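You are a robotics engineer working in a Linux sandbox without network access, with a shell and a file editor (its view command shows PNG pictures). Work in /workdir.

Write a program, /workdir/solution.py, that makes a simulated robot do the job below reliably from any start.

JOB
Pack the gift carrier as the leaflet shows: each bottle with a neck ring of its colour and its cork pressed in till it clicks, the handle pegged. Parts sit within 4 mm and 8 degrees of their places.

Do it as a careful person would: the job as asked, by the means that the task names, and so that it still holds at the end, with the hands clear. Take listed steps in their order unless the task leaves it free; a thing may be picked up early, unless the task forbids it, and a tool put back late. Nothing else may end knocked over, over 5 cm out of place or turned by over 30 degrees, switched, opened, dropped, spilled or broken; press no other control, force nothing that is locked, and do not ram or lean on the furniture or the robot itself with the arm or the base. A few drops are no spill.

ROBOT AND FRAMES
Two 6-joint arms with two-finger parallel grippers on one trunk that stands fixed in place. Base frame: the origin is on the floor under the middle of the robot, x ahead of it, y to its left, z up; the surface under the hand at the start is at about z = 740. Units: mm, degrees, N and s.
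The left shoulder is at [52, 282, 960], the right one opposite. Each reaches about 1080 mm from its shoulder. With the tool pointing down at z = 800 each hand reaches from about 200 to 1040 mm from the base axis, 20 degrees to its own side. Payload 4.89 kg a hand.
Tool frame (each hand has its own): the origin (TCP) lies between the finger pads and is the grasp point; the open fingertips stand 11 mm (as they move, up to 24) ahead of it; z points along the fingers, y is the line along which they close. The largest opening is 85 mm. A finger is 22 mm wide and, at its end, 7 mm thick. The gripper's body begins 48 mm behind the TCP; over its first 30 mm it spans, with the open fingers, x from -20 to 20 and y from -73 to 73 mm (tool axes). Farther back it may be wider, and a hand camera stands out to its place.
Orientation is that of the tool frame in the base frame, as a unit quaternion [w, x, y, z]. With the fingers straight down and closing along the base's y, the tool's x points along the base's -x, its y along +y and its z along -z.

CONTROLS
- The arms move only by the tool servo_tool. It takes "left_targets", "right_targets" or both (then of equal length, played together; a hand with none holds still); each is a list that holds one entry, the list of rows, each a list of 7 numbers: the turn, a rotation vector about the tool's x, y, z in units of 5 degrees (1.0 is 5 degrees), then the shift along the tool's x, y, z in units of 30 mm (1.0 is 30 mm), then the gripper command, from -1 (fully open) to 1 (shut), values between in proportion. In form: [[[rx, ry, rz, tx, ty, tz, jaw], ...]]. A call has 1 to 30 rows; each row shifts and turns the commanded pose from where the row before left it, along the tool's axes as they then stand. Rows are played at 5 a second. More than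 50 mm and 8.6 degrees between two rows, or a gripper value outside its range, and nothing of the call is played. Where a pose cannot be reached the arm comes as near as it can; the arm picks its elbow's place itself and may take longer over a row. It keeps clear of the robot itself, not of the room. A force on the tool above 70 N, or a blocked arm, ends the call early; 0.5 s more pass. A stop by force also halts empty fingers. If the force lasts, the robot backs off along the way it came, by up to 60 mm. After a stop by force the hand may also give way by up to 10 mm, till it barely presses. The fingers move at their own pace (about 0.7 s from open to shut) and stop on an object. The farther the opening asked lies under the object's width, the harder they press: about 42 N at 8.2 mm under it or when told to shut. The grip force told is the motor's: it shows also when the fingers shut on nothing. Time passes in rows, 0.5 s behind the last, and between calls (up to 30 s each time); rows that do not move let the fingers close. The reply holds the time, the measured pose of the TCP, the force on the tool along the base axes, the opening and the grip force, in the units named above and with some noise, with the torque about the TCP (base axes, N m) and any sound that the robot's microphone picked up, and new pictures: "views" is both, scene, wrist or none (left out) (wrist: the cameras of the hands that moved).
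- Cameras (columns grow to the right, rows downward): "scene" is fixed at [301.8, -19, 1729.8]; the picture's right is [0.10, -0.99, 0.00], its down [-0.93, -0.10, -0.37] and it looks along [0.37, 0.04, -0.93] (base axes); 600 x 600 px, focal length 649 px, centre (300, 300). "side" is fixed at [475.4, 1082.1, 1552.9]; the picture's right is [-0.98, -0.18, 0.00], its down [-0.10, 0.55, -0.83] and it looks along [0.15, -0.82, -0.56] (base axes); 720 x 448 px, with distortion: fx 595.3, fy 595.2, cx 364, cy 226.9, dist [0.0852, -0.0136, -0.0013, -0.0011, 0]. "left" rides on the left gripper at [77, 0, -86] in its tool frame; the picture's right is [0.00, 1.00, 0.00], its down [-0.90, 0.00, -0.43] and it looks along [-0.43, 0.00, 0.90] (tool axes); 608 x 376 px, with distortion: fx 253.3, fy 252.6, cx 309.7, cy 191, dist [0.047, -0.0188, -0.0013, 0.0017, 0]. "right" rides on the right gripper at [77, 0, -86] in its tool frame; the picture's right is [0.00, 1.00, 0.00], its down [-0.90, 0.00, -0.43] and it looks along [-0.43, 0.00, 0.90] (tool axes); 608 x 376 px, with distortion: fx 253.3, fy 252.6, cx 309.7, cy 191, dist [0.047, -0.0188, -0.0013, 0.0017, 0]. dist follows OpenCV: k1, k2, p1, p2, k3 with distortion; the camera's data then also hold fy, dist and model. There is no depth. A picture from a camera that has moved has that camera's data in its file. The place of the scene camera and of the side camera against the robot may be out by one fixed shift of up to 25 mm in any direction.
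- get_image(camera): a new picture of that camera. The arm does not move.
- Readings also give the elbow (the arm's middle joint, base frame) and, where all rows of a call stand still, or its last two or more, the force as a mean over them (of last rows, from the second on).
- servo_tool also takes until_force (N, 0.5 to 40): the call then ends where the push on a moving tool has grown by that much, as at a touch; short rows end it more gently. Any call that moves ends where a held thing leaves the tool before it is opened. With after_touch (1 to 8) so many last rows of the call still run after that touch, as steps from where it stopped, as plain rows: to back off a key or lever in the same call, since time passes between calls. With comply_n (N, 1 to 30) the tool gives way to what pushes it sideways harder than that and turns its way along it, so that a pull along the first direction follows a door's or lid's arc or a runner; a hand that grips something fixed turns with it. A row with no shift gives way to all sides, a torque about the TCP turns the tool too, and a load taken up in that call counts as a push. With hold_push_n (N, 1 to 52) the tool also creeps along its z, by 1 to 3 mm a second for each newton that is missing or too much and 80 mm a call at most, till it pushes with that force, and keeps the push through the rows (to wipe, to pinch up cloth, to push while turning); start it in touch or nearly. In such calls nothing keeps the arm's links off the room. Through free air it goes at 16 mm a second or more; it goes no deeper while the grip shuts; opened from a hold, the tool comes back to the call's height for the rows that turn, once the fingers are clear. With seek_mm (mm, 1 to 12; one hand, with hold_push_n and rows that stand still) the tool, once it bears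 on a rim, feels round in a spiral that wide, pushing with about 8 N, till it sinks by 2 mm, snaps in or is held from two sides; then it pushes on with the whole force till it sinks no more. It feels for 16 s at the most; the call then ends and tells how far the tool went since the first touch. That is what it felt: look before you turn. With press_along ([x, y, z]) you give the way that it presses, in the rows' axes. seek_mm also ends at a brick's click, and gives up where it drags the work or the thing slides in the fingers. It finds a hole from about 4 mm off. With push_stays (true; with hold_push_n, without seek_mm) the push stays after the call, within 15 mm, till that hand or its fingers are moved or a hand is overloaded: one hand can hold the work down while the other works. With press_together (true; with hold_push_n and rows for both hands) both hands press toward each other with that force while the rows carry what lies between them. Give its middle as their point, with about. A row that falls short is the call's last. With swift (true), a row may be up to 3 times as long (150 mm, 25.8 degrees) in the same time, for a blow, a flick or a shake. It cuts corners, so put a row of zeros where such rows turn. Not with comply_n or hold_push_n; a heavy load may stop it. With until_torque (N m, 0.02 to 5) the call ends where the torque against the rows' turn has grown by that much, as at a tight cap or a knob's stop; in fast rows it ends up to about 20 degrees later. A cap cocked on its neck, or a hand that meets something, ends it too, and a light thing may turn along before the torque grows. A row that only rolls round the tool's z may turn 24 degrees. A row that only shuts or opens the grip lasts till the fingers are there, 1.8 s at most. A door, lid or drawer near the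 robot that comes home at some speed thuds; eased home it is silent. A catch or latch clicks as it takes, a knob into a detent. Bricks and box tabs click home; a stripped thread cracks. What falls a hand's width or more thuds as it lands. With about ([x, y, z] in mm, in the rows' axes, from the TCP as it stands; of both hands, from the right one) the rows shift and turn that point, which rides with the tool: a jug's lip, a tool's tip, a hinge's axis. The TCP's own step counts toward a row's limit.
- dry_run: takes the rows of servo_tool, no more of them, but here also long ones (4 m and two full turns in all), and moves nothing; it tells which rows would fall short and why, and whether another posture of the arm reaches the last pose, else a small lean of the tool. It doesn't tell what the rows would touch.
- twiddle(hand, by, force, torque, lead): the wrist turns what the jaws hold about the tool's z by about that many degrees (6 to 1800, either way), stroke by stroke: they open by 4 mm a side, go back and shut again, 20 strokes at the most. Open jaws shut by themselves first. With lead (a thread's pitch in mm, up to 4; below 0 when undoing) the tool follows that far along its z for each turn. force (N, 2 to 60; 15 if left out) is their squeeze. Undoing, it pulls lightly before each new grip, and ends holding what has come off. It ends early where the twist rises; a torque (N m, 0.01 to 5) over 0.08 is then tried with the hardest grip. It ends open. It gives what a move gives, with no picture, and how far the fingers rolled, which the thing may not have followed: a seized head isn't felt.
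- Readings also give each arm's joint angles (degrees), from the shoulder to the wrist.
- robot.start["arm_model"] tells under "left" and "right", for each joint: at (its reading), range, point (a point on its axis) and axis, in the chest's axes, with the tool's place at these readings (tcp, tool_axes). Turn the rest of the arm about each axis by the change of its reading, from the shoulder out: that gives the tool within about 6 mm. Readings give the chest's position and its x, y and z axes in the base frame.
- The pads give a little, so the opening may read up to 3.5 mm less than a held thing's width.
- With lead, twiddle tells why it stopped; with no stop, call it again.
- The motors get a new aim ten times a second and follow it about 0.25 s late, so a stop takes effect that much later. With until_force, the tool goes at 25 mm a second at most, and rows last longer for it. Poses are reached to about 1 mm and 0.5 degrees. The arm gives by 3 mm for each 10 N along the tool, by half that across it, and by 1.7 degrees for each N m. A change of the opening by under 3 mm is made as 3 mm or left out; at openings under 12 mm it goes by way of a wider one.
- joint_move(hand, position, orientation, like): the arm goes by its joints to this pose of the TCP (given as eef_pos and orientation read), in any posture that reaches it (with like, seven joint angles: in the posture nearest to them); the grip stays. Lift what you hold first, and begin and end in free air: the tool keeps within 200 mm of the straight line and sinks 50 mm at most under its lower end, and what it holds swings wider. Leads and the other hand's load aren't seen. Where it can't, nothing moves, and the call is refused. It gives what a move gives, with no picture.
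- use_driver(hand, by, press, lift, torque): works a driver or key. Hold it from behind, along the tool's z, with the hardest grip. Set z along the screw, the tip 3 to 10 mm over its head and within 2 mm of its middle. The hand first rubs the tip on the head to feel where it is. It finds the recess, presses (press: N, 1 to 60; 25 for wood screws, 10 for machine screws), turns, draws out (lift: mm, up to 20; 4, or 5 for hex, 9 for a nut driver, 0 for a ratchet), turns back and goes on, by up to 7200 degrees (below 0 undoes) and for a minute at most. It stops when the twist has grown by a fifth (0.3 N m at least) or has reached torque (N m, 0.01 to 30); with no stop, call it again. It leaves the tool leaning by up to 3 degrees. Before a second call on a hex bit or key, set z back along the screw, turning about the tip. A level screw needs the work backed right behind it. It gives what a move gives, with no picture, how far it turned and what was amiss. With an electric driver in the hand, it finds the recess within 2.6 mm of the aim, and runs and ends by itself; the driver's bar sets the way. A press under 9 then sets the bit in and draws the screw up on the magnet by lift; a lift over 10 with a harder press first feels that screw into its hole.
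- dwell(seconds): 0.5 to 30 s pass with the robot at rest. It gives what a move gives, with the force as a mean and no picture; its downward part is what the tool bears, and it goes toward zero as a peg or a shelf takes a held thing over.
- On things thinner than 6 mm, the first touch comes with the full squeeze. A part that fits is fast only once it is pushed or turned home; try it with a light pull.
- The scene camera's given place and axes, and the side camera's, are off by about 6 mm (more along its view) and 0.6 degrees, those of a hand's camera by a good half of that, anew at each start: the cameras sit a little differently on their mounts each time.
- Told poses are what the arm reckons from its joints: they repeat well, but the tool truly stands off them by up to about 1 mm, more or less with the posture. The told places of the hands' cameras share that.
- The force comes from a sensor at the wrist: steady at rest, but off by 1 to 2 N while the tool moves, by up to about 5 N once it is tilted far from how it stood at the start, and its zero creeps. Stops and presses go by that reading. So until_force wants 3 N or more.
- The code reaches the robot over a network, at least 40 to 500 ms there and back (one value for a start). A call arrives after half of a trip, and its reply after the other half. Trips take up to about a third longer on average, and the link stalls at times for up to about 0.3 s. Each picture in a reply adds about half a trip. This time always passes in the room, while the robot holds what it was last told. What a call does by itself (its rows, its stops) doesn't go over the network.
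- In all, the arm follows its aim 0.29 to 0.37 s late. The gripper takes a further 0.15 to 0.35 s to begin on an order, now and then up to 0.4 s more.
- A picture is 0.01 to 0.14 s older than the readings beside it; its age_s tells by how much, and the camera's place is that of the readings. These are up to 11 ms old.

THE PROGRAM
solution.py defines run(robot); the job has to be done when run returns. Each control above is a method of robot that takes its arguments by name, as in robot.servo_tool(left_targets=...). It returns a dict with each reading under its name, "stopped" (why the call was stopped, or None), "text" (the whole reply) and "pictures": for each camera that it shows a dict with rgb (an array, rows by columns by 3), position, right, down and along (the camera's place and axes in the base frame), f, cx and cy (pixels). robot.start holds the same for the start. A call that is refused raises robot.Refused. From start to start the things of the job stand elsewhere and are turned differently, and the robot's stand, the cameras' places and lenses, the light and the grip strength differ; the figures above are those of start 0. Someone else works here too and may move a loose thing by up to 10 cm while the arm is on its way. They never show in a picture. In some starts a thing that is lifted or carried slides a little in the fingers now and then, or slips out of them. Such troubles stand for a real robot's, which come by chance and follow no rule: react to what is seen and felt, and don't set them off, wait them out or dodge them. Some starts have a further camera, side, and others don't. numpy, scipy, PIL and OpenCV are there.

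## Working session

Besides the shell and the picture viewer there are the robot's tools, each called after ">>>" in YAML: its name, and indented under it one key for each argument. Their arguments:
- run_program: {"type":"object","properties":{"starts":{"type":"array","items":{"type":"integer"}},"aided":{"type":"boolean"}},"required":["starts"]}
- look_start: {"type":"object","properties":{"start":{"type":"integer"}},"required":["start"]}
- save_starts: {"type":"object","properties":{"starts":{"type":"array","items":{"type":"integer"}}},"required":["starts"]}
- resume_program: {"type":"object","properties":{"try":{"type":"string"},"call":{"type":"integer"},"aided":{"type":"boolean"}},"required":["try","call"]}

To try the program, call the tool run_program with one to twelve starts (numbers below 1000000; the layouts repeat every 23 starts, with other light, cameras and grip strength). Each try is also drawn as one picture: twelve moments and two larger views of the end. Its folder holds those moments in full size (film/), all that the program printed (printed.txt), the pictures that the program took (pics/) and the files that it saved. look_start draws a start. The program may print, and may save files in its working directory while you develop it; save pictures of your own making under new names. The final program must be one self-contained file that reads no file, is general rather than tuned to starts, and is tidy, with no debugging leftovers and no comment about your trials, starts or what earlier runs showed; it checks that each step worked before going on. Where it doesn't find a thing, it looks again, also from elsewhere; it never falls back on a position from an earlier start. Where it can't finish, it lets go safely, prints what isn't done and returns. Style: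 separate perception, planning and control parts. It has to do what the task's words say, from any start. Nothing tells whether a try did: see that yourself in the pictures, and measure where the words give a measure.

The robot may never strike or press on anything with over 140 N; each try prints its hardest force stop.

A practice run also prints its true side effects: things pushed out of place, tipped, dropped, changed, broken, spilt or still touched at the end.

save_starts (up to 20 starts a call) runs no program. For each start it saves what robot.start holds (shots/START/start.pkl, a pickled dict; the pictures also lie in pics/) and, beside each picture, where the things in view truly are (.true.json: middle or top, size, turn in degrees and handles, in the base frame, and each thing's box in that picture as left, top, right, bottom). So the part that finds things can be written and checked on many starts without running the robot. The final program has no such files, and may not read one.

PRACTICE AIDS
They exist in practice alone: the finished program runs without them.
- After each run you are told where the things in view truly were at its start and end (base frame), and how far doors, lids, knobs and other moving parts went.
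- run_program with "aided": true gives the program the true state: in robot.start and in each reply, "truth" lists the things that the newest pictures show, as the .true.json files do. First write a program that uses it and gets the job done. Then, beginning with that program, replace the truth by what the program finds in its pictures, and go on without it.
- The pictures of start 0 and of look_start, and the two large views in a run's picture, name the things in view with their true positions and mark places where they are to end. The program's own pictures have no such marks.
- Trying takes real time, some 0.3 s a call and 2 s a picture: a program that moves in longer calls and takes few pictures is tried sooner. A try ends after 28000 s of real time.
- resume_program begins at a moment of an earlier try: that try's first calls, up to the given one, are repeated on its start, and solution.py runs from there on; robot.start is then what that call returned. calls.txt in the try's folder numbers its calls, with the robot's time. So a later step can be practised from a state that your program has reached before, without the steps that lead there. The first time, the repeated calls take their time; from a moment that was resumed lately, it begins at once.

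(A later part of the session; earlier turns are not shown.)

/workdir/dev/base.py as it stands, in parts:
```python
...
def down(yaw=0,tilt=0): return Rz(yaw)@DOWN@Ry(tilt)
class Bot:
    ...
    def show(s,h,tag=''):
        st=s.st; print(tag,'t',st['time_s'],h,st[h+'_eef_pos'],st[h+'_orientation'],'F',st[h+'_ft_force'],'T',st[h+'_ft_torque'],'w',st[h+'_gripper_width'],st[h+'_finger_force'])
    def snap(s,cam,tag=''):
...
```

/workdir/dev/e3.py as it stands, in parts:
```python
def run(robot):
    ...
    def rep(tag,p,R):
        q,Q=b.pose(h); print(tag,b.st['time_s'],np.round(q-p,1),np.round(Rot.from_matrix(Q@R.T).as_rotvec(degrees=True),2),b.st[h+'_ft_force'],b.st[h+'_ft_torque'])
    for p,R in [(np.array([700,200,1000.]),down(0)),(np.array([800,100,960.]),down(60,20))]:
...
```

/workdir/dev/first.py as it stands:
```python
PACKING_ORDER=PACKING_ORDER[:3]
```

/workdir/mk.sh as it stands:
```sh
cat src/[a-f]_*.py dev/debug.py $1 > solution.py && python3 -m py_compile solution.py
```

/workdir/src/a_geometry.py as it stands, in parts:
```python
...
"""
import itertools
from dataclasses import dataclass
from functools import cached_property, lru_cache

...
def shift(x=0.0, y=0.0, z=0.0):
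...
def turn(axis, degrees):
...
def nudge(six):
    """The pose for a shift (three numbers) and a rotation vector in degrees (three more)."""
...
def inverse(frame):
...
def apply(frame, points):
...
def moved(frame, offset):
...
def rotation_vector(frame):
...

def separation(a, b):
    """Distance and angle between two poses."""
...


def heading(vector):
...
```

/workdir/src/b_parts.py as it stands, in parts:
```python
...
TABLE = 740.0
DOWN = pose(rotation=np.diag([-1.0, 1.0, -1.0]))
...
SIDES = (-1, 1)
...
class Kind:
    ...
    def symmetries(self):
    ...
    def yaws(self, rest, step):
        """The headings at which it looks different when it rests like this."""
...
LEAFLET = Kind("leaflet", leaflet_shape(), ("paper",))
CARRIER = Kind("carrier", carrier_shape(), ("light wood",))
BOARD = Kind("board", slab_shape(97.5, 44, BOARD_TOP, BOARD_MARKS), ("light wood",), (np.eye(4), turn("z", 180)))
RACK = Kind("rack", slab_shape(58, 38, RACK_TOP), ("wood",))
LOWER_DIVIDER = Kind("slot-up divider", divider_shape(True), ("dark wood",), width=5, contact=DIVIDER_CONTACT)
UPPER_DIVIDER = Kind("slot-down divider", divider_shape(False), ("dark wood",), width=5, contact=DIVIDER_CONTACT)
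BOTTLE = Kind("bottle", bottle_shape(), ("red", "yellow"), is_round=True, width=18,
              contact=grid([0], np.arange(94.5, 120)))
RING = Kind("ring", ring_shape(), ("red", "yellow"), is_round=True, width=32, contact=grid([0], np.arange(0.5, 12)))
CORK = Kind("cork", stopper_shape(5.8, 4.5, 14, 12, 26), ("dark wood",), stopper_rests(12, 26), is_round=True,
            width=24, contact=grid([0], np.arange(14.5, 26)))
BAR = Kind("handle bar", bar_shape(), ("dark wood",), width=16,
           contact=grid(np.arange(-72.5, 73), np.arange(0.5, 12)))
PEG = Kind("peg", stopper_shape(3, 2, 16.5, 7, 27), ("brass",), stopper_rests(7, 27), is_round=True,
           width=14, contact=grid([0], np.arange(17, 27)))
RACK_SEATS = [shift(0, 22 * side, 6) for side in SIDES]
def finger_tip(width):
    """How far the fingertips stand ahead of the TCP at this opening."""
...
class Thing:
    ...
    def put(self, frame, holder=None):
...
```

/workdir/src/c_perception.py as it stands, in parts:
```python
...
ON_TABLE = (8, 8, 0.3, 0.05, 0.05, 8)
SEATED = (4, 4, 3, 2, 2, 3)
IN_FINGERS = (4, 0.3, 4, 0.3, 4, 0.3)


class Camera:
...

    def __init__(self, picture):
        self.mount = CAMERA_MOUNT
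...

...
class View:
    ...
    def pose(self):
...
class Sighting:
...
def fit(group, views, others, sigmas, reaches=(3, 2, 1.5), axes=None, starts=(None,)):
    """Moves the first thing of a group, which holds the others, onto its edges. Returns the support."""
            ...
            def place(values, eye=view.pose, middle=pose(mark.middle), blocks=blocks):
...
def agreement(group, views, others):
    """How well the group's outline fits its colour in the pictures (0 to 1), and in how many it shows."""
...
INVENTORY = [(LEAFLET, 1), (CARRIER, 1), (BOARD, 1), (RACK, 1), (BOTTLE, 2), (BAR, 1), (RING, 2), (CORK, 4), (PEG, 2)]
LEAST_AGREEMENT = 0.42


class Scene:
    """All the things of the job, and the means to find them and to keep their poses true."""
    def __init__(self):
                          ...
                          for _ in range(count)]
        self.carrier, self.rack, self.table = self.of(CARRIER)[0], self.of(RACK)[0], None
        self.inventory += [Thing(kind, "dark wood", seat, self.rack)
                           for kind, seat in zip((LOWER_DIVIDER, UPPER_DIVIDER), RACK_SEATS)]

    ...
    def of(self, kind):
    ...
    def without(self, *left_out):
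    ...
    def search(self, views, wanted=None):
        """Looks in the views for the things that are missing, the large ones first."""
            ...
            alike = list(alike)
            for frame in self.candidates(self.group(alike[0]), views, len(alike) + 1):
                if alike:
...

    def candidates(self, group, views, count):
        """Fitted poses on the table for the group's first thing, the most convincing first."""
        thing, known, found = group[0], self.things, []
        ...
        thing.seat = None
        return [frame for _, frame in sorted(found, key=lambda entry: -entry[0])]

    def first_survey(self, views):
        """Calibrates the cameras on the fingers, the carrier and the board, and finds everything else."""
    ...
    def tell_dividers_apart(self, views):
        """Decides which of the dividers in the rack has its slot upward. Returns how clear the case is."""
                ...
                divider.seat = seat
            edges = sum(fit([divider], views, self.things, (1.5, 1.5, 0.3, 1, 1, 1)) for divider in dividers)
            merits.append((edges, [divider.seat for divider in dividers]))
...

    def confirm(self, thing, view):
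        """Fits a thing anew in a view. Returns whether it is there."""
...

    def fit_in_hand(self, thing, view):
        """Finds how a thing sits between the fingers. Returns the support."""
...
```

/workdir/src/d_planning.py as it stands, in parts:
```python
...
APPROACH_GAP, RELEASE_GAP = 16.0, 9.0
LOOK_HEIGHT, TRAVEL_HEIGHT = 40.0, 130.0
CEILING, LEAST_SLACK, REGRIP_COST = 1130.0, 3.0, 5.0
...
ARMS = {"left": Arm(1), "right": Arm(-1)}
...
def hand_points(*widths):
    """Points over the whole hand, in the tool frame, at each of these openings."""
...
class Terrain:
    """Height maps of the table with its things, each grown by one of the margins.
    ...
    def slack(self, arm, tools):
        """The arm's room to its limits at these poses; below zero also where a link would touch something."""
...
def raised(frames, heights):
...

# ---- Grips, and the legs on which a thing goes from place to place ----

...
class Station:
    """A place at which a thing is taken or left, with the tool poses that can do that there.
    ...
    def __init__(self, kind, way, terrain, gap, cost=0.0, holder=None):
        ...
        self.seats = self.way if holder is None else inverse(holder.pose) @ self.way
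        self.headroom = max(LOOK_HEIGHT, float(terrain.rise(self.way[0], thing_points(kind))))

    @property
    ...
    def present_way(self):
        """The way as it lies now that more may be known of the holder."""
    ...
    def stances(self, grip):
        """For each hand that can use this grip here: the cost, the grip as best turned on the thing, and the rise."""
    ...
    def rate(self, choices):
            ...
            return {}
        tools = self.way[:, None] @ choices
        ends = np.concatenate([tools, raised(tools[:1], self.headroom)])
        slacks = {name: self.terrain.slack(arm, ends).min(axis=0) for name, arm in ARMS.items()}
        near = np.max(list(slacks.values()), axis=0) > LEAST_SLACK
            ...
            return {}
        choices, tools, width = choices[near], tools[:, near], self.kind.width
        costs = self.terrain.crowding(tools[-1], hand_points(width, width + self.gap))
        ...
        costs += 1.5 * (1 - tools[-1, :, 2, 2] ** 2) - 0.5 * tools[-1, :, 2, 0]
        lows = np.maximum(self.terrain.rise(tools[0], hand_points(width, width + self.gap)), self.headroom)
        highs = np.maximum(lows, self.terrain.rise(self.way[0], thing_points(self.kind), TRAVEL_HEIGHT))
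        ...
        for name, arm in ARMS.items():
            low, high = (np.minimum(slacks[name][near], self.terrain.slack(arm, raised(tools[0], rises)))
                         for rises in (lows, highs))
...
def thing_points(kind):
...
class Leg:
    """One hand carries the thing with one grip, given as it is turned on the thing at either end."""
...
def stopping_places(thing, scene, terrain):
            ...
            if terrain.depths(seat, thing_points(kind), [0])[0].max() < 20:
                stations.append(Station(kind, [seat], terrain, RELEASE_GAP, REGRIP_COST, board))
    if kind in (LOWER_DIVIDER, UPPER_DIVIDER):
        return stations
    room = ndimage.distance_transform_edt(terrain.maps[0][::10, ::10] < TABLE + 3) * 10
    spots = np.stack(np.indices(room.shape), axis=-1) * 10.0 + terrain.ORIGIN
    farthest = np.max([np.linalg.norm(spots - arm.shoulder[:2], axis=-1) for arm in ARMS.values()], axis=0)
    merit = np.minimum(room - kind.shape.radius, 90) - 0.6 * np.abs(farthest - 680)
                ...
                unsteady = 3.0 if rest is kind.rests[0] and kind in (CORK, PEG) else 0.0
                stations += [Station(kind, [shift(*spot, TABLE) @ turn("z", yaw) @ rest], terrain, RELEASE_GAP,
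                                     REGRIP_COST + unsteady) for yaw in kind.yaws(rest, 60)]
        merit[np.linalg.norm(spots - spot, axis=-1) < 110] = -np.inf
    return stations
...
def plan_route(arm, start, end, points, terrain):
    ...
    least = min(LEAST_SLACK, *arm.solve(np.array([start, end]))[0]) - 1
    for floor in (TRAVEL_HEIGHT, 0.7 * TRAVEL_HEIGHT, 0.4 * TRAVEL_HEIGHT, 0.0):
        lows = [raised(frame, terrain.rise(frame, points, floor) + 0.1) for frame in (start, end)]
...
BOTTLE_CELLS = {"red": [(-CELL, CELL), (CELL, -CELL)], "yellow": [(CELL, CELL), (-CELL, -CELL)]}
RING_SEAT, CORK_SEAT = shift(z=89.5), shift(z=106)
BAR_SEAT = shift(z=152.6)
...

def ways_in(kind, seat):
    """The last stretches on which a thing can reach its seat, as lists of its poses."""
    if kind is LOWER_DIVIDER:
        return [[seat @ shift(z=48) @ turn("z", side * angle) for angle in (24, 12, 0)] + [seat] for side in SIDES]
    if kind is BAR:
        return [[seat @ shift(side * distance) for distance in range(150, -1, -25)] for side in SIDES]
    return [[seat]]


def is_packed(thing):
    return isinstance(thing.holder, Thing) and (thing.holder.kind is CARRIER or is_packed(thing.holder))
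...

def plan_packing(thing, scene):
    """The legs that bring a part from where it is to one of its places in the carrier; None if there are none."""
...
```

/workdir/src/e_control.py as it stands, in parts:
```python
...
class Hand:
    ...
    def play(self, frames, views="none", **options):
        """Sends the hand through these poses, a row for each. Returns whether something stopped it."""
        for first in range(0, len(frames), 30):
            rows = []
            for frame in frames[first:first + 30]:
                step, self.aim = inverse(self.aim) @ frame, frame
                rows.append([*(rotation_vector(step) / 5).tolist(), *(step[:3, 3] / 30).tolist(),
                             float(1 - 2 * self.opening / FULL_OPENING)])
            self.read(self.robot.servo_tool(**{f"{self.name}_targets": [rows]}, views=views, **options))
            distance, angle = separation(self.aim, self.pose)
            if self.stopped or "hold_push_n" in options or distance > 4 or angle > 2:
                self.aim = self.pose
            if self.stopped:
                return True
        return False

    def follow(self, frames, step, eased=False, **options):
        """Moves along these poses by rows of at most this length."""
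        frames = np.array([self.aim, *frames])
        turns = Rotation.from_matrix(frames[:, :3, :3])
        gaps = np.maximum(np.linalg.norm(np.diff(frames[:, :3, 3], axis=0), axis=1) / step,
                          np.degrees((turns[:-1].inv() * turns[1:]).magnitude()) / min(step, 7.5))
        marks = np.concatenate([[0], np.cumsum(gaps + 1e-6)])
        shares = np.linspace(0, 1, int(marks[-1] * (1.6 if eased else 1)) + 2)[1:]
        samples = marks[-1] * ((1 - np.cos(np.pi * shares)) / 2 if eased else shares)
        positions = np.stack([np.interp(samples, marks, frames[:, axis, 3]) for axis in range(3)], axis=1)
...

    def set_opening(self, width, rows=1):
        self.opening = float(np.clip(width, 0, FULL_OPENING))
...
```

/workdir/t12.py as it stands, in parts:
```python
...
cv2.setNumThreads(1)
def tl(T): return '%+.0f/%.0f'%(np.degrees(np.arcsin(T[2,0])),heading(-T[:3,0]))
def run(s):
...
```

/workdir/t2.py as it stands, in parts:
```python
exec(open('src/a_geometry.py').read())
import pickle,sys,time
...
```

View /workdir/v/a.png

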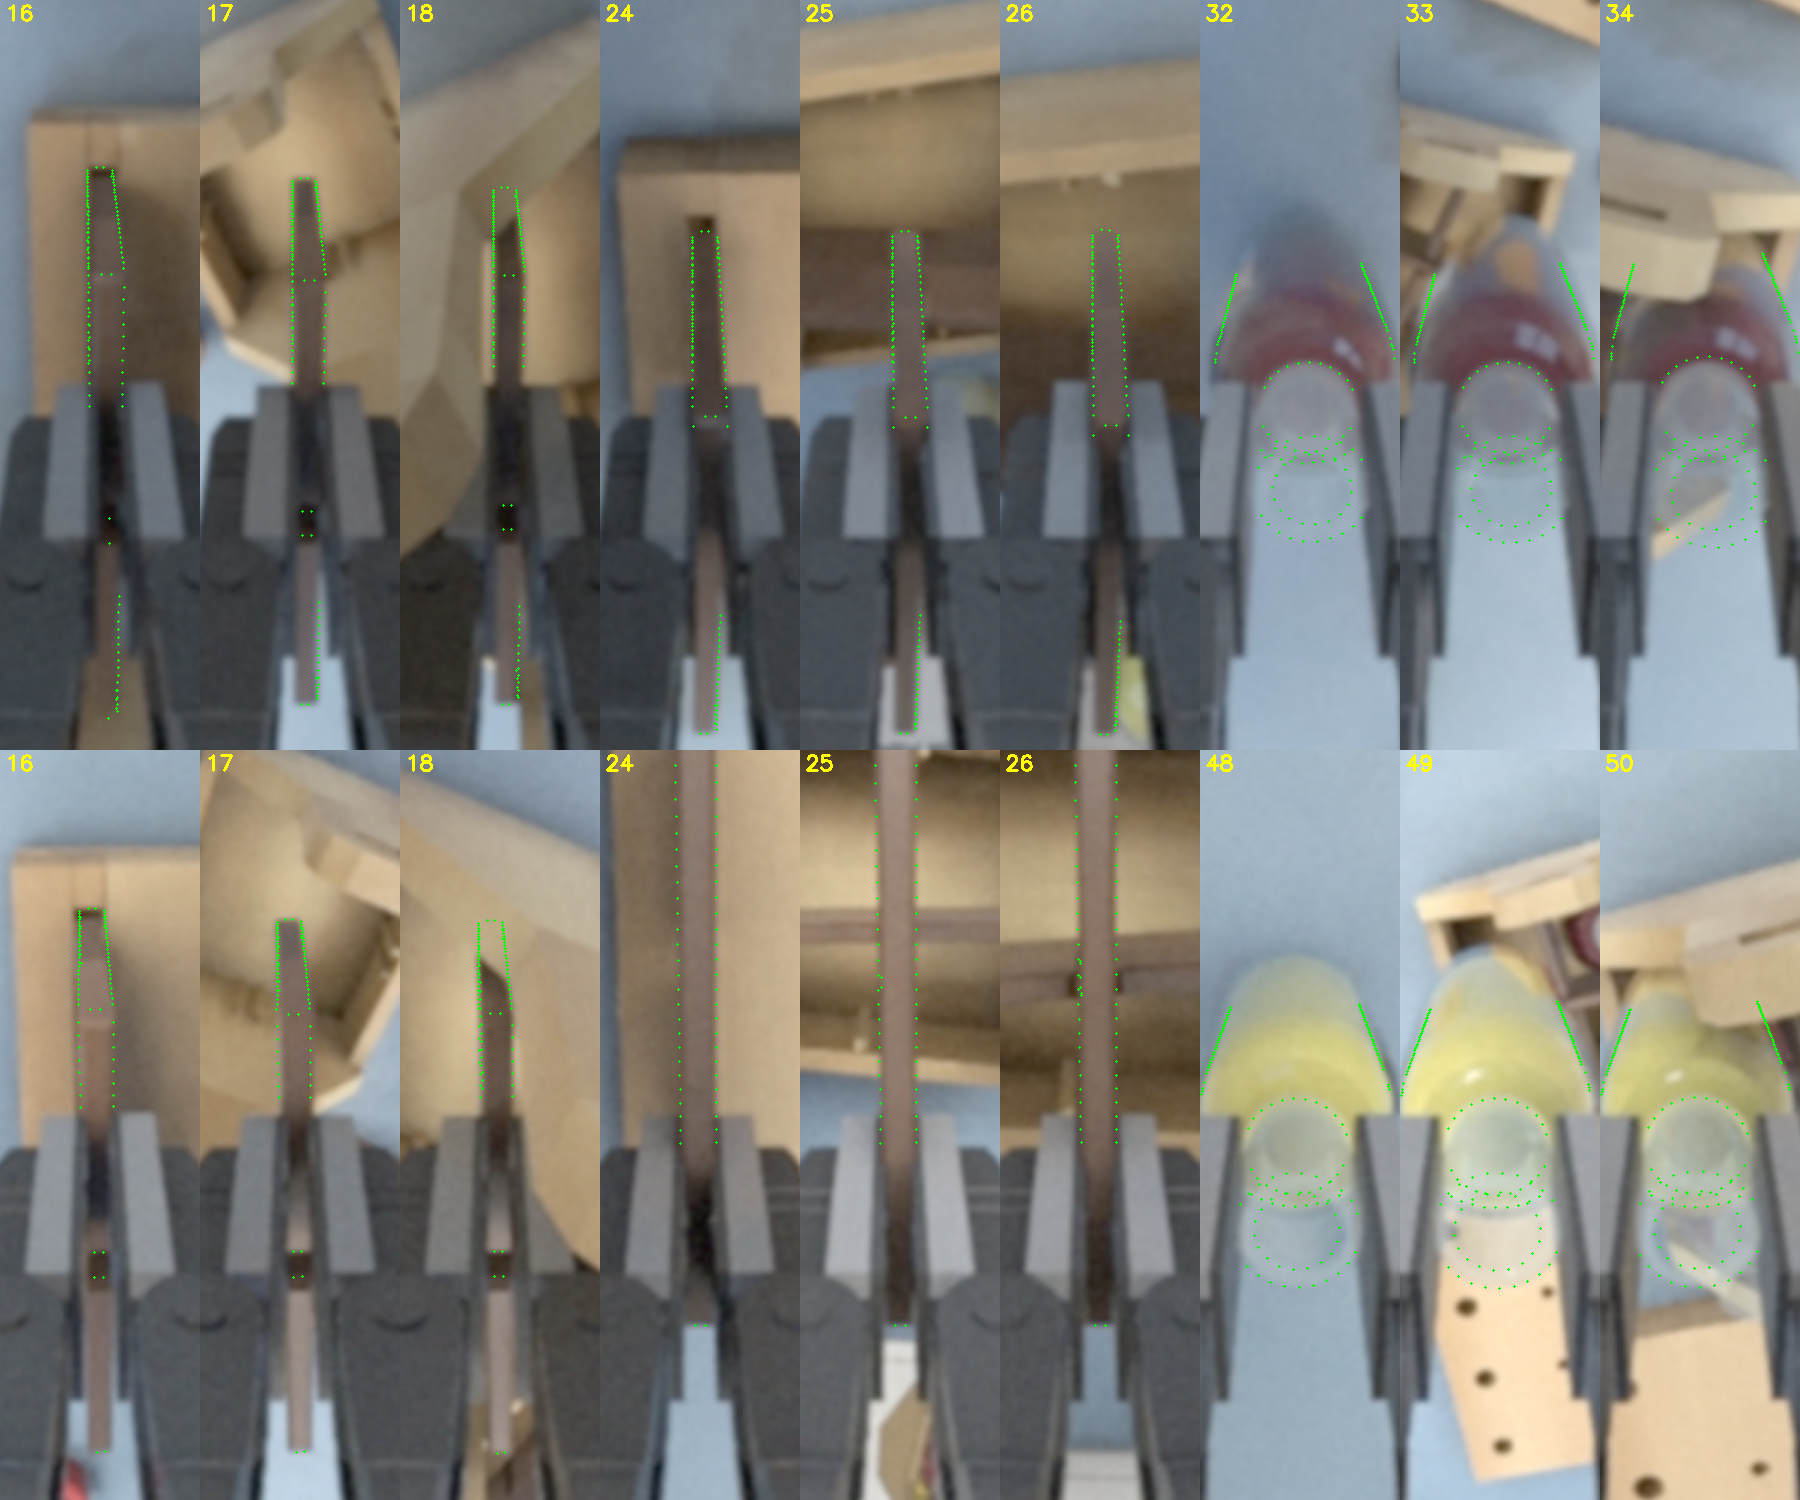

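```bash
cd /workdir && pkill -f t12.py; tail -n +39 plan_all.txt | grep -v slot-up | cut -c1-170; python3 - <<'E'
p='src/a_geometry.py'; s=open(p).read()
s=s.replace("import itertools\n","import itertools\nimport re\n")
s=s.replace('''def separation(a, b):''','''def between(a, b, share):
    """The pose that lies this share of the way from a to b."""
    step = inverse(a) @ b
    return a @ nudge(share * np.concatenate([step[:3, 3], rotation_vector(step)]))


def separation(a, b):''')
open(p,'w').write(s)

p='src/c_perception.py'; s=open(p).read()
s=s.replace('''SEATED = (4, 4, 3, 2, 2, 3)
IN_FINGERS = (4, 0.3, 4, 0.3, 4, 0.3)
''','''ON_TABLE_NEAR = (5, 5, 0.7, 0.1, 0.1, 3)
SEATED = (0.7, 0.7, 0.15, 0.3, 0.1, 0.3)
HELD = (0.5, 0.3, 0.25, 0.15, 0.15, 0.15)
SLID = (6, 0.3, 8, 0.15, 5, 0.15)
''')
s=s.replace("(1.5, 1.5, 0.3, 1, 1, 1)) for divider","(1.5, 1.5, 0.15, 0.3, 0.3, 0.5)) for divider")
s=s[:s.index("    def confirm(self")]
s+='''    def locate(self, thing, view):
        """Fits a thing that stands on the table anew, also if it has been moved. Returns whether it shows."""
        group, old = self.group(thing), thing.pose
        sigmas = ON_TABLE_NEAR if thing is self.carrier else ON_TABLE
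        edges = fit(group, [view], self.things, sigmas, (5, 3, 2, 1.5))
        if thing is self.carrier and edges < 0.62:
            starts = itertools.product((-4, 4), (-4, 4), [0], [0], [0], (-7, 0, 7))
            fit(group, [view], self.things, ON_TABLE, (6, 4, 2), starts=[None, *starts])
            edges = fit(group, [view], self.things, sigmas)
        merit, frame = agreement(group, [view], self.things)[0] + 0.6 * edges, thing.pose
        if edges < 0.45 if thing is self.carrier else merit < SURE_MERIT:
            thing.seat = None
            for other_merit, other in self.candidates(group, [view], 2):
                if other_merit > merit + 0.15 and separation(old, other)[0] < 200:
                    merit, frame = other_merit, other
        turned = frame @ thing.kind.symmetries() if thing.kind is not BOARD else [frame]
        thing.put(min(turned, key=lambda choice: separation(old, choice)[1]))
        self.edges, self.match = edges, (merit, 0)
        return merit > LEAST_MERIT or edges > 0.5

    def refit(self, thing, view):
        """Fits a thing anew, after what it sits in. Returns whether that which stands on the table shows."""
        if thing.holder is None:
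            return self.locate(thing, view)
        if not self.refit(thing.holder, view):
            return False
        self.edges = fit([thing], [view], self.things, SEATED, (2.5, 2, 1.5), thing.pose @ pose(thing.kind.shape.middle))
        return True

    def review(self, view):
        """Forgets the place of each thing on the table that this view shows to be gone, and seeks it in the view."""
        for thing in self.things:
            if thing.holder is None and thing.kind is not LEAFLET:
                match, seen = agreement(self.group(thing), [view], self.things)
                near = np.linalg.norm(thing.middle - view.pose[:3, 3]) < 420
                if near and seen > 0.8 and match < 0.2 and not self.locate(thing, view):
                    self.forget(thing)

    def forget(self, thing):
        self.last_seen = thing.middle
        thing.seat, thing.holder = None, None

    def fit_in_hand(self, thing, view):
        """Finds how a thing sits between the fingers. Returns whether it has slid."""
        steady = fit([thing], [view], self.things, HELD, (2.5, 2, 1.5), view.tool)
        seat = thing.seat
        starts = itertools.product((-4, 0, 4), [0], (0, 4, 8), [0], (-5, 0, 5), [0])
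        slid = fit([thing], [view], self.things, SLID, (4, 3, 2, 1.5), view.tool, starts)
        self.slide = (steady, slid, thing.seat @ inverse(seat))
        if slid > steady + 0.2:
            return True
        thing.seat = seat
        return False
'''
s=s.replace("LEAST_AGREEMENT = 0.42\n","LEAST_AGREEMENT, LEAST_MERIT, SURE_MERIT = 0.42, 0.45, 0.85\n")
s=s.replace("for frame in self.candidates(self.group(alike[0])","for _, frame in self.candidates(self.group(alike[0])")
s=s.replace("        return [frame for _, frame in sorted(found, key=lambda entry: -entry[0])]\n","        return sorted(found, key=lambda entry: -entry[0])\n")
s=s.replace('''"""Fitted poses on the table for the group's first thing, the most convincing first."""''','''"""Fitted poses on the table for the group's first thing, as (merit, pose), the most convincing first."""''')
s=s.replace('''        self.carrier, self.rack, self.table = self.of(CARRIER)[0], self.of(RACK)[0], None
''','''        self.carrier, self.rack = self.of(CARRIER)[0], self.of(RACK)[0]
        self.table, self.last_seen = None, None
''')
open(p,'w').write(s)

p='src/d_planning.py'; s=open(p).read()
s=s.replace("LOOK_HEIGHT, TRAVEL_HEIGHT = 40.0, 130.0","LOOK_HEIGHT, TRAVEL_HEIGHT = 40.0, 195.0")
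s=s.replace("(TRAVEL_HEIGHT, 0.7 * TRAVEL_HEIGHT, 0.4 * TRAVEL_HEIGHT, 0.0)","(TRAVEL_HEIGHT, 135.0, 90.0, 50.0, 0.0)")
s=s.replace('''        self.headroom = max(LOOK_HEIGHT, float(terrain.rise(self.way[0], thing_points(kind))))
''','''        self.headroom = max(LOOK_HEIGHT - self.way[0][2, 3] + self.pose[2, 3], 10.0,
                            float(terrain.rise(self.way[0], thing_points(kind))))
        self.sweep = np.array([between(a, b, share) for a, b in zip(way[:-1], way[1:]) if not is_above(a, b)
                               for share in np.arange(0, 1, 25 / separation(a, b)[0])] + [self.pose])
''')
s=s.replace('''        tools = self.way[:, None] @ choices
        ends = np.concatenate([tools, raised(tools[:1], self.headroom)])
''','''        tools, firsts = self.sweep[:, None] @ choices, self.way[0] @ choices
        ends = np.concatenate([tools, [raised(firsts, self.headroom)]])
''')
s=s.replace("choices, tools, width = choices[near], tools[:, near], self.kind.width","choices, tools, firsts, width = choices[near], tools[:, near], firsts[near], self.kind.width")
s=s.replace("self.terrain.rise(tools[0], hand_points(width, width + self.gap)), self.headroom)","self.terrain.rise(firsts, hand_points(width, width + self.gap)), self.headroom)")
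s=s.replace("self.terrain.slack(arm, raised(tools[0], rises)))","self.terrain.slack(arm, raised(firsts, rises)))")
s=s.replace('''# ---- Grips, and''','''def is_above(a, b):
    """Whether the way from a to b is straight down."""
    return np.linalg.norm(a[:2] - b[:2]) < 0.3


# ---- Grips, and''')
s=s.replace("stations.append(Station(kind, [seat], terrain, RELEASE_GAP, REGRIP_COST, board))","stations.append(Station(kind, ways_in(kind, seat)[0], terrain, RELEASE_GAP, REGRIP_COST, board))")
s=s.replace('''                stations += [Station(kind, [shift(*spot, TABLE) @ turn("z", yaw) @ rest], terrain, RELEASE_GAP,
                                     REGRIP_COST + unsteady) for yaw in kind.yaws(rest, 60)]
''','''                stations += [Station(kind, [shift(*spot, TABLE + height) @ turn("z", yaw) @ rest for height in (12, 0)],
                                     terrain, RELEASE_GAP, REGRIP_COST + unsteady) for yaw in kind.yaws(rest, 60)]
''')
old=s[s.index('def ways_in('):s.index('def is_packed(')]
s=s.replace(old,'''def ways_in(kind, seat):
    """The last stretches on which a thing can reach its seat, as lists of the poses at which to look and go on."""
    if kind is LOWER_DIVIDER:
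        return [[raised(seat @ turn("z", 18 * side), 130), raised(seat, ENTRY_HEIGHTS[kind]), seat] for side in SIDES]
    if kind is BAR:
        return [[seat @ shift(side * distance) for distance in (144, 127, 38, 21, 0)] for side in SIDES]
    return [[raised(seat, ENTRY_HEIGHTS[kind]), seat]]


''')
s=s.replace('''RING_SEAT, CORK_SEAT =''','''ENTRY_HEIGHTS = {LOWER_DIVIDER: 43.0, UPPER_DIVIDER: 58.0, BOTTLE: 60.0, RING: 37.0, CORK: 20.0, PEG: 22.0}
RING_SEAT, CORK_SEAT =''')
old=s[s.index('def plan_packing('):]
s=s.replace(old,'''def goals_for(thing, scene, terrain):
    return [Station(thing.kind, way, terrain, RELEASE_GAP, holder=holder)
            for holder, seat in open_seats(thing, scene) for way in ways_in(thing.kind, holder.pose @ seat)]


def plan_packing(thing, scene):
    """The legs that bring a part from where it is to one of its places in the carrier; None if there are none."""
    terrain = Terrain(scene.without(thing))
    start = Station(thing.kind, [thing.pose], terrain, APPROACH_GAP)
    return plan_legs(start, goals_for(thing, scene, terrain), lru_cache(lambda: stopping_places(thing, scene, terrain)))


def plan_leaving(thing, scene, may_pack=True):
    """For a part in a hand, gripped as it is: the leg to its place in the carrier, or else to a stopping place."""
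    terrain, hand, legs = Terrain(scene.without(thing)), thing.holder.name, []
    for station in (goals_for(thing, scene, terrain) if may_pack else []) + stopping_places(thing, scene, terrain):
        for cost, leave, _ in filter(None, [station.stances(inverse(thing.seat)).get(hand)]):
            legs.append(Leg(cost + 3 * station.cost, hand, None, station, inverse(thing.seat), leave, 0.0))
    return min(legs, key=lambda leg: leg.cost, default=None)
''')
s=s.replace('''    if kind in (LOWER_DIVIDER, UPPER_DIVIDER):
        return stations
''','''    if kind in (LOWER_DIVIDER, UPPER_DIVIDER):
        slots = [scene.rack.pose @ seat for seat in RACK_SEATS]
        return [Station(kind, [raised(slot, 20), slot], terrain, RELEASE_GAP, REGRIP_COST, scene.rack) for slot in slots
                if all(separation(slot, other.pose)[0] > 20 for other in scene.group(scene.rack) if other is not thing)]
''')
open(p,'w').write(s)

p='src/e_control.py'; s=open(p).read()
old=s[s.index("        for first in range(0, len(frames), 30):"):s.index("    def follow(")]
s=s.replace(old,'''        for first in range(0, len(frames), 30):
            path, jaw = [self.aim, *frames[first:first + 30]], float(1 - 2 * self.opening / FULL_OPENING)
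            steps = [inverse(a) @ b for a, b in zip(path[:-1], path[1:])]
            rows = [[*(rotation_vector(step) / 5).tolist(), *(step[:3, 3] / 30).tolist(), jaw] for step in steps]
            self.read(self.robot.servo_tool(**{f"{self.name}_targets": [rows]}, views=views, **options))
            self.aim = self.halted_on(path) if self.stopped else path[-1]
            distance, angle = separation(self.aim, self.pose)
            if "hold_push_n" in options or distance > 4 or angle > 2:
                self.aim = self.pose
            if self.stopped:
                return True
        return False

    def halted_on(self, path):
        """The commanded pose after a stop: on the line of the row that was stopped, as far as the tool got."""
        row = re.search(r"row (\\d+)", self.stopped)
        if not row or not 0 < int(row[1]) < len(path):
            return self.pose
        a, b = path[int(row[1]) - 1], path[int(row[1])]
        line = b[:3, 3] - a[:3, 3]
        return between(a, b, (self.pose[:3, 3] - a[:3, 3]) @ line / max(line @ line, 0.25))

''')
open(p,'w').write(s)
E
cat > src/f_job.py <<'E'


# ======================================================================================
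# The job
# ======================================================================================

SURVEY = [(480, 380, 15), (720, 400, 20), (850, 270, 0), (780, 230, -80), (780, 70, -15), (620, 60, 70), (520, 70, -10)]
SURVEY_HEIGHT = 1040.0


def probes(kind):
    """Offsets (x, y in the part's frame) at which to try a seat, the likeliest first."""
    if kind.is_round:
        return [(0, 0)] + [(radius * np.cos(angle), radius * np.sin(angle)) for radius, count in ((2, 6), (3.8, 10))
                           for angle in np.arange(count) * 2 * np.pi / count]
    offsets = itertools.product(np.arange(-2.4, 2.5, 0.8), (-1.0, 0.0, 1.0))
    return sorted(offsets, key=lambda offset: np.hypot(offset[0], 1.7 * offset[1]))


class Job:
    def __init__(self, robot):
        self.hands = {name: Hand(robot, name) for name in ARMS}
        self.scene = Scene()

    # ---- Getting about and looking ----

    def held_by(self, hand):
        return next((thing for thing in self.scene.things if thing.holder is hand), None)

    def move(self, hand, goal):
        if max(separation(hand.aim, goal)) < 2:
            return
        load, points = self.held_by(hand), hand_points(round(hand.width))
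        if load:
            points = np.vstack([points, apply(load.seat, thing_points(load.kind))])
        route = plan_route(hand.arm, hand.aim, goal, points, Terrain(self.scene.without(load)))
        if route is None:
            raise Setback(f"there is no route for the {hand.name} hand")
        for frames in route:
            hand.fly(frames)

    def go(self, hand, goal):
        for other in self.hands.values():
            if other is not hand:
                self.move(other, other.arm.parking)
        self.move(hand, goal)

    def viewpoints(self):
        return [(hand, shift(x, y * hand.arm.side, SURVEY_HEIGHT) @ turn("z", yaw * hand.arm.side) @ DOWN)
                for hand in self.hands.values() for x, y, yaw in SURVEY if not self.held_by(hand)]

    def look_from(self, hand, frame):
        self.go(hand, frame)
        if hand.opening < FULL_OPENING:
            hand.set_opening(FULL_OPENING)
        return hand.look()

    def survey(self):
        for hand in self.hands.values():
            hand.fly([raised(hand.aim, max(0.0, SURVEY_HEIGHT + 20 - hand.aim[2, 3])), hand.arm.parking])
        views = [self.look_from(*viewpoint) for viewpoint in self.viewpoints()]
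        self.scene.first_survey(views)
        self.scene.tell_dividers_apart(views)

    def find_missing(self):
        views, spot = [], self.scene.last_seen
        for viewpoint in sorted(self.viewpoints(), key=lambda entry: np.linalg.norm(entry[1][:3, 3] - spot)):
            views.append(self.look_from(*viewpoint))
            self.scene.review(views[-1])
            if len(views) % 2 and len(views) > 1:
                self.scene.search(views)
                if not self.scene.missing:
                    return

    def watch(self, thing, view):
        """Fits a thing anew in a view; it is a setback if the thing is gone or has moved far."""
        root, before = thing, thing.pose
        while root.holder is not None:
            root = root.holder
        if not self.scene.refit(thing, view):
            self.scene.forget(root)
            raise Setback(f"the {root} is not where it was")
        distance, angle = separation(before, thing.pose)
        if distance > 8 or angle > 10:
            raise Setback(f"the {root} has moved")

    # ---- Taking a part ----

    def take(self, thing, leg):
        hand, width = self.hands[leg.hand], thing.kind.width
        self.go(hand, raised(thing.pose @ leg.take, leg.lift))
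        hand.set_opening(width + APPROACH_GAP)
        view = hand.look()
        self.watch(thing, view)
        self.scene.review(view)
        hand.fly([raised(thing.pose @ leg.take, height) for height in (leg.lift, LOOK_HEIGHT)])
        self.watch(thing, hand.look())
        tool = thing.pose @ leg.take
        hand.fly([raised(tool, LOOK_HEIGHT - 5)])
        if hand.feel(tool):
            if hand.pose[2, 3] > tool[2, 3] + 3:
                raise Setback(f"the fingers met something on the way to the {thing}")
            hand.fly([raised(hand.aim, 1)])
        hand.set_opening(0)
        if abs(hand.width - width) > max(2.0, 0.15 * width):
            hand.set_opening(width + APPROACH_GAP)
            raise Setback(f"the fingers missed the {thing}")
        seat, planned = inverse(hand.pose) @ thing.pose, inverse(leg.take)
        thing.holder, thing.seat = hand, nudge((0, 0, 0, 0, rotation_vector(seat @ leg.take)[1], 0)) @ planned
        thing.seat[[0, 2], 3] += (apply(seat, thing.kind.shape.middle) - apply(thing.seat, thing.kind.shape.middle))[::2]
        hand.fly([raised(hand.aim, 20)], 8)

    def check_grip(self, thing):
        hand = thing.holder
        if hand.width < 0.6 * thing.kind.width:
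            self.scene.forget(thing)
            raise Setback(f"the {thing} has slipped out of the fingers")

    # ---- Leaving a part ----

    def sight(self, thing, station):
        """Looks how the part sits in the hand and where its place is. Returns the tool's poses for the way there."""
        view = thing.holder.look()
        self.check_grip(thing)
        self.scene.fit_in_hand(thing, view)
        if station.holder:
            self.watch(station.holder, view)
        return station.present_way() @ inverse(thing.seat)

    def leave(self, thing, leg):
        hand, station = thing.holder, leg.end
        rise = station.stances(leg.leave)[hand.name][2]
        thing.seat = thing.seat @ leg.take @ inverse(leg.leave)
        self.go(hand, raised(station.way[0] @ inverse(thing.seat), rise))
        tools = self.sight(thing, station)
        hand.fly([raised(tools[0], rise), raised(tools[0], min(rise, station.headroom))])
        for stage in range(len(tools) - 1):
            if hand.feel(tools[stage], step=5 if stage == 0 else 3):
                raise Setback(f"the {thing} met something on the way to its place")
            tools = self.sight(thing, station)
            hand.fly([tools[stage]], 2)
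        if is_above(station.way[-2], station.pose):
            self.lower(thing, station)
        else:
            hand.feel(tools[-1], step=2)
        if thing.kind is CORK and station.holder and station.holder.kind is BOTTLE:
            hand.play([hand.aim] * 15, hold_push_n=50, press_along=(-hand.aim[2, :3]).tolist())
        self.reached = inverse(station.present_way()[-1]) @ thing.pose
        self.release(thing, station)

    def lower(self, thing, station):
        """Lowers a part into its seat; where it lands on an edge, it is lifted and tried a little aside."""
        hand, (above, seat) = thing.holder, station.present_way()[-2:]
        height = above[2, 3] - seat[2, 3]
        tolerance = min(12.0, 0.4 * height)
        for offset in probes(thing.kind):
            tool = seat @ shift(*offset) @ inverse(thing.seat)
            if any(offset):
                hand.fly([raised(hand.aim, 2.5), raised(tool, hand.aim[2, 3] + 2.5 - tool[2, 3])], 3)
            hand.feel(raised(tool, -3), step=1.5)
            self.check_grip(thing)
            if thing.pose[2, 3] - seat[2, 3] < tolerance:
                return
        raise Setback(f"the {thing} does not go into its place")

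    def release(self, thing, station):
        hand, seat = thing.holder, station.present_way()[-1]
        offset = thing.pose[:3, 3] - seat[:3, 3]
        hand.set_opening(thing.kind.width + RELEASE_GAP)
        thing.put(moved(seat, offset.clip(-1.5, 1.5) * (1, 1, 0)), station.holder)
        hand.fly([raised(hand.aim, LOOK_HEIGHT)], 15)
        self.scene.refit(thing, hand.look())

    # ---- The steps of the leaflet ----

    def advance(self, waiting):
        """Carries one of the waiting parts one leg farther."""
        if self.scene.missing:
            self.find_missing()
        for thing in waiting:
            if isinstance(thing.holder, Hand):
                self.check_grip(thing)
                leg = plan_leaving(thing, self.scene)
                if leg is None:
                    raise Setback(f"there is no place for the {thing}")
                return self.leave(thing, leg)
        for thing in waiting:
            legs = thing.is_found and plan_packing(thing, self.scene)
            if legs:
                self.take(thing, legs[0])
                return self.leave(thing, legs[0])
        raise Setback(f"the {waiting[0]} cannot be reached")

    def pack(self, kind):
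        """Packs all the parts of a kind. Returns whether that worked."""
        for _ in range(3 + 3 * len(self.scene.of(kind))):
            waiting = [thing for thing in self.scene.of(kind) if not is_packed(thing)]
            if not waiting:
                return True
            try:
                self.advance(waiting)
            except Setback as setback:
                print(f"Setback: {setback}.")
        return False


def run(robot):
    job = Job(robot)
    job.survey()
    for kind in PACKING_ORDER:
        if not job.pack(kind):
            break
    for hand in job.hands.values():
        job.move(hand, hand.arm.parking)
E
cat > dev/debug.py <<'E'

# ---- debug wrapper (not part of the solution) ----
import pickle,sys,traceback,time as _time,builtins
np.set_printoptions(precision=1,suppress=True,linewidth=200)
LOG=[]; JOB=[]; NCALL=[0]; LINES=[]; SHORT=[]; LAST=[None]; MAXSET=6
def say(*a): LINES.append(' '.join(str(x) for x in a))
def print(*a,**k):
    say('>>>',*a); SHORT.append(f'[{NCALL[0]-2}] '+' '.join(str(x) for x in a))
    if len(SHORT)>MAXSET: raise RuntimeError('too many setbacks')
def six(T): return np.concatenate([T[:3,3],rotation_vector(T)])
def snap():
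    if not JOB: return None
    sc=JOB[0].scene
    return [(None if t.seat is None else t.seat.copy(), None if t.holder is None else t.holder.name if isinstance(t.holder,Hand) else sc.inventory.index(t.holder)) for t in sc.inventory]
def _wrap(cls,name,after=None,before=None):
    if not hasattr(cls,name): return
    f=getattr(cls,name)
    def g(self,*a,**k):
        c=before(self,*a,**k) if before else None
        r=f(self,*a,**k)
        if after: after(self,r,c,*a,**k)
        return r
    setattr(cls,name,g)
_wrap(Job,'__init__',lambda s,r,c,*a:JOB.append(s))
def _read(s,r,c,reply):
    NCALL[0]+=1; s.torque=np.array(reply[s.name+'_ft_torque']); s.reply=LAST[0]=reply
    extra=[l for l in reply['text'].split('\n') if not l.startswith(('left','right','time_s','chest','stopped in row'))]
    st=reply['stopped']
    if NCALL[0]>2 and ((st and 'as was asked' not in st) or any(w in reply['text'].lower() for w in ('sound','click','thud','heard'))): say('      !',NCALL[0]-2,st and st[:150],'|',' '.join(extra)[:300],[k for k in reply if not k.startswith(('left','right','chest'))] if 'KEYS' in globals() else '')
_wrap(Hand,'read',_read)
def _look(s,v,c):
    v.index=len(LOG); v.truth=s.reply.get('truth')
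    LOG.append(dict(hand=s.name,pic=s.picture,tool=v.tool,width=s.width,mount=s.camera.mount.copy(),state=snap(),call=NCALL[0]-2,truth=v.truth,poses={n:h.pose for n,h in JOB[0].hands.items()}))
_wrap(Hand,'look',_look)
def _err(t,v):
    if not v.truth or not t.is_found: return ''
    key={'handle bar':'bar','slot-up divider':'divider','slot-down divider':'divider'}.get(t.kind.name,t.kind.name)
    U=[u for u in v.truth if key in u['name'] and (key!='bottle' or 'carrier' not in u['name'])]
    if not U: return ''
    u=min(U,key=lambda u:np.linalg.norm(u['centre']-t.middle)); d=t.middle-u['centre']
    return '' if np.linalg.norm(d)>40 else f'ERR{d} tilt {u["tilt"]}/{np.degrees(np.arccos(min(1,abs(t.pose[2,2])))):.1f}'
_wrap(Hand,'feel',lambda s,r,c,T,*a,**k:say('    feel',NCALL[0]-2,'HIT' if r else 'free',s.pose[:3,3]-T[:3,3],'F',s.force,'M',(s.torque*1000).round().astype(int)))
_wrap(Hand,'set_opening',lambda s,r,c,*a,**k:say('    open',round(s.opening),s.width,'grip',s.reply[s.name+'_finger_force'],'F',s.force) if s.opening==0 else None)
def _delta(t,c): 
    P=t.pose; return np.concatenate([t.middle-apply(c,t.kind.shape.middle),rotation_vector(P@inverse(c))])
_wrap(Scene,'refit',lambda s,r,c,t,v,*a,**k:say(f'    v{v.index} {t.kind.name} {"ok" if r else "GONE"}',_delta(t,c),'e%.2f'%s.edges,'m%.2f'%s.match[0] if t.holder is None else '',_err(t,v)),lambda s,t,*a,**k:t.pose.copy())
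_wrap(Scene,'fit_in_hand',lambda s,r,c,t,v,*a,**k:say(f'    v{v.index} hand','SLID' if r else '',six(t.seat@inverse(c)),'e%.2f alt %.2f'%s.slide[:2],six(s.slide[2])[[0,2,4]],'w',t.holder.width,'F',t.holder.force,_err(t,v)),lambda s,t,*a,**k:t.seat.copy())
def _tl(T): return '%+.0f/%.0f'%(np.degrees(np.arcsin(T[2,0])),heading(-T[:3,0]))
_wrap(Job,'take',None,lambda s,t,l:say(f'TAKE {t} {t.pose[:3,3]} call {NCALL[0]-2} t{LAST[0]["time_s"]:.0f} {l.hand} c{l.cost:.1f} {_tl(l.start.pose@l.take)}>{_tl(l.end.pose@l.leave)} tip',apply(l.leave,[0,0,finger_tip(t.kind.width)])))
_wrap(Job,'leave',None,lambda s,t,l:say(f'  LEAVE {l.end.pose[:3,3]} on {l.end.holder} call {NCALL[0]-2}'))
_wrap(Job,'release',None,lambda s,t,st:say('  reached',six(inverse(st.present_way()[-1])@t.pose),'F',t.holder.force))
_run=run
def run(robot):
    try: _run(robot)
    except Exception as e: say(traceback.format_exc()); SHORT.append(repr(e)[:200])
    open('log.txt','w').write('\n'.join(LINES)+'\n')
    builtins.print(' '.join(SHORT)[:500], '| packed', sum(is_packed(t) for t in JOB[0].scene.inventory))
    pickle.dump((LOG,snap()),open('log.pkl','wb'))
E
echo "KEYS=1" > dev/first.py; sh mk.sh dev/first.py; export OMP_NUM_THREADS=1 OPENBLAS_NUM_THREADS=1; python3 t12.py -v 20 15 | cut -c1-150
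```

```text
== 13
   slot-down divider [688. 289.] 7.1s | l c5.1 +30/70>+30/81 tip[25.  0. 38.] r3,0 2.1s NOROUTE
   red bottle [880. 312.] 1.3s | l c2.5 +30/92>+30/141 tip[ -0.  -2. 104.] r0,3 2.6s NOROUTE
   handle bar [ 854. -136.] 68.2s | r c1.1 +10/-92>+10/30 tip[0. 0. 6.] r1,3 0.2s | l c3.5 +0/30>-0/-9 tip[-74.   0.   2.] r1,2 0.2s
== 14
== 15
   handle bar [ 893. -171.] 97.2s | r c1.0 +10/-87>+10/-90 tip[0. 0. 4.] r3,3 0.5s | l c3.5 +0/-90>+0/-81 tip[-74.   0.   2.] r1,3 0.3s
== 16
   handle bar [964. -23.] 111.6s | r c2.8 +30/153>+30/-90 tip[-56.   0.   8.] r1,4 0.4s | l c3.5 +0/-90>+0/-99 tip[-74.   0.   2.] r1,3 0.4s
== 17
   cork at [571.  -3. 766.] yaw 179 NO PLAN 1s
   handle bar [ 806. -156.] 10.7s | r c3.7 +0/87>+0/-84 tip[74.  0.  3.] r1,2 0.2s
== 18
   yellow ring [1007. -127.] 6.1s | r c3.8 +30/-142>+30/-0 tip[6. 4. 8.] r1,3 0.2s | l c2.2 +0/-0>+0/-123 tip[0. 0. 2.] r1,3 0.2s
   handle bar [936.  -8.] 69.9s | r c3.1 +20/-94>+20/-90 tip[-61.   0.   6.] r1,3 0.2s | l c3.5 +0/-90>+0/-93 tip[-74.   0.   2.] r1,3 0.3s
   peg [716. 123.] 10.1s | l c2.9 +10/15>+10/-93 tip[-7. -2. 16.] r3,2 0.5s
   peg [596. -93.] 10.8s | l c3.0 +10/-0>+10/87 tip[-8.  0. 16.] r3,2 0.2s
== 19
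   cork [999.  41.] 1.1s | r c4.6 +40/-134>+40/179 tip[ 2.  2. 15.] r1,0 1.8s NOROUTE
== 20
   slot-down divider [696. 323.] 30.0s | l c1.5 +10/-91>+10/7 tip[31.  0. 44.] r3,3 0.6s
   red ring [943. -69.] 2.3s | r c6.3 +20/-145>+20/142 tip[6. 4. 6.] r1,3 0.6s
   handle bar [564.   6.] 10.5s | l c3.5 +0/11>+0/97 tip[74.  0.  2.] r3,3 0.1s
== 21
   yellow ring [967. -91.] 6.5s | r c3.7 +20/-145>+20/-0 tip[6. 4. 6.] r3,3 0.1s | l c3.2 +0/-0>+0/35 tip[0. 0. 2.] r1,3 0.2s
== 22
   yellow ring [967.  66.] 4.7s | l c5.5 +20/126>+20/-0 tip[ 4. -6.  6.] r3,3 0.1s | l c2.2 +0/-0>+0/7 tip[0. 0. 2.] r2,3 0.1s
   handle bar [ 970. -187.] 68.9s | r c5.0 +20/116>+20/-90 tip[-56.   0.   6.] r2,3 0.3s | l c3.5 +0/-90>+0/37 tip[-74.   0.   2.] r1,2 0.3s
== 20
   slot-up divider [652. 324.] 9.6s | l c3.5 +0/-91>+0/97 tip[-14.   0.  44.] r1,3 0.1s
   slot-down divider [696. 323.] 4.6s | l c1.7 +10/-91>+10/7 tip[28.  0. 36.] r2,3 0.1s
   red bottle [910. 107.] 1.1s | l c1.2 +20/135>+20/112 tip[  1.  -2. 104.] r2,3 0.1s
   red bottle [762. 428.] 0.7s | l c1.2 +0/-138>+0/112 tip[  0.   0. 100.] r2,3 0.1s
   yellow bottle [869. 387.] 1.0s | l c1.2 +10/70>+10/-98 tip[ -1.  -2. 100.] r2,3 0.1s
   yellow bottle [564. 296.] 0.7s | l c1.2 +10/-0>+10/82 tip[ -2.   0. 100.] r2,3 0.1s
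   red ring [633. 164.] 1.4s | l c2.1 +0/121>+0/127 tip[0. 0. 2.] r2,3 0.1s
   red ring [943. -69.] 1.2s | r c5.8 +30/-130>+30/157 tip[4. 4. 8.] r1,4 0.2s
   yellow ring [852. -11.] 1.6s | l c3.8 +10/128>+10/-98 tip[ 2. -4.  4.] r1,3 0.2s
   yellow ring [ 860. -160.] 1.8s | l c5.3 +30/169>+30/82 tip[ 7. -2.  8.] r2,4 0.1s
   cork [553. -68.] 5.0s | l c1.7 +0/121>+0/112 tip[ 0.  0. 12.] r2,3 0.1s
   cork [ 622. -198.] 4.0s | l c1.7 +0/106>+0/127 tip[ 0.  0. 12.] r2,3 0.1s
   cork [492. -84.] 3.2s | l c1.7 +0/-179>+0/67 tip[ 0.  0. 12.] r2,3 0.1s
   cork [513. 149.] 2.2s | l c1.7 +0/135>+0/67 tip[ 0.  0. 12.] r2,3 0.1s
   handle bar [564.   6.] 8.1s | l c5.3 +0/11>+0/97 tip[74.  0.  2.] r2,3 0.1s
   peg [826.  57.] 4.5s | l c5.5 +10/-119>+10/-83 tip[-3. -4. 18.] r2,3 0.1s
   peg [675. 231.] 3.2s | l c4.7 +10/46>+10/-83 tip[-5. -5. 20.] r2,3 0.1s
== 15
   slot-up divider [649. 239.] 10.0s | l c3.6 +0/72>+0/-81 tip[-17.   0.  44.] r1,3 0.1s
   slot-down divider [690. 225.] 4.4s | l c1.6 +10/72>+10/-171 tip[28.  0. 36.] r2,3 0.1s
   red bottle [900. 278.] 1.4s | l c1.1 +10/120>+10/114 tip[  1.  -2. 104.] r3,3 0.1s
   red bottle [802. 324.] 1.3s | l c2.2 +10/-30>+10/129 tip[ -4.   3. 104.] r2,3 0.1s
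   yellow bottle [781. 216.] 1.2s | l c1.2 +10/-21>+10/-96 tip[ -2.   1. 100.] r2,3 0.1s
   yellow bottle [506. 135.] 1.0s | l c1.5 +20/-115>+20/99 tip[  1.   2. 104.] r2,3 0.1s
   red ring [ 610. -228.] 1.7s | l c2.1 +0/106>+0/-51 tip[0. 0. 2.] r2,3 0.1s
   red ring [675. -30.] 1.6s | l c2.1 +0/122>+0/-51 tip[0. 0. 2.] r2,3 0.1s
   yellow ring [ 667. -131.] 2.0s | l c2.9 +0/32>+0/-111 tip[0. 0. 3.] r2,3 0.1s
   yellow ring [710.  31.] 1.6s | l c3.6 +0/94>+0/-111 tip[0. 0. 3.] r2,3 0.1s
   cork [944.  70.] 4.7s | l c4.5 +40/92>+40/99 tip[-0. -5. 14.] r3,3 0.2s
   cork [ 592. -173.] 3.7s | l c1.7 +0/-180>+0/-96 tip[ 0.  0. 12.] r3,3 0.1s
   cork [940.  23.] 2.3s | r c2.6 +30/-134>+30/159 tip[ 2.  2. 14.] r1,4 0.2s
   cork [ 871. -304.] 2.7s | r c3.1 +30/92>+30/-111 tip[ 0.  0. 12.] r2,4 0.1s
   handle bar [ 893. -171.] 53.6s | r c1.5 +0/93>+0/-90 tip[ 4. -0.  2.] r3,3 0.1s | l c5.3 +0/-90>+0/-81 tip[-74.   0.   2.] r2,3 0.2s
   peg [756.   6.] 4.3s | l c4.8 +10/-89>+10/99 tip[ 0.  8. 20.] r2,3 0.1s
   peg [599.  15.] 3.2s | l c4.8 +10/16>+10/-81 tip[-7. -2. 20.] r2,3 0.1s
```

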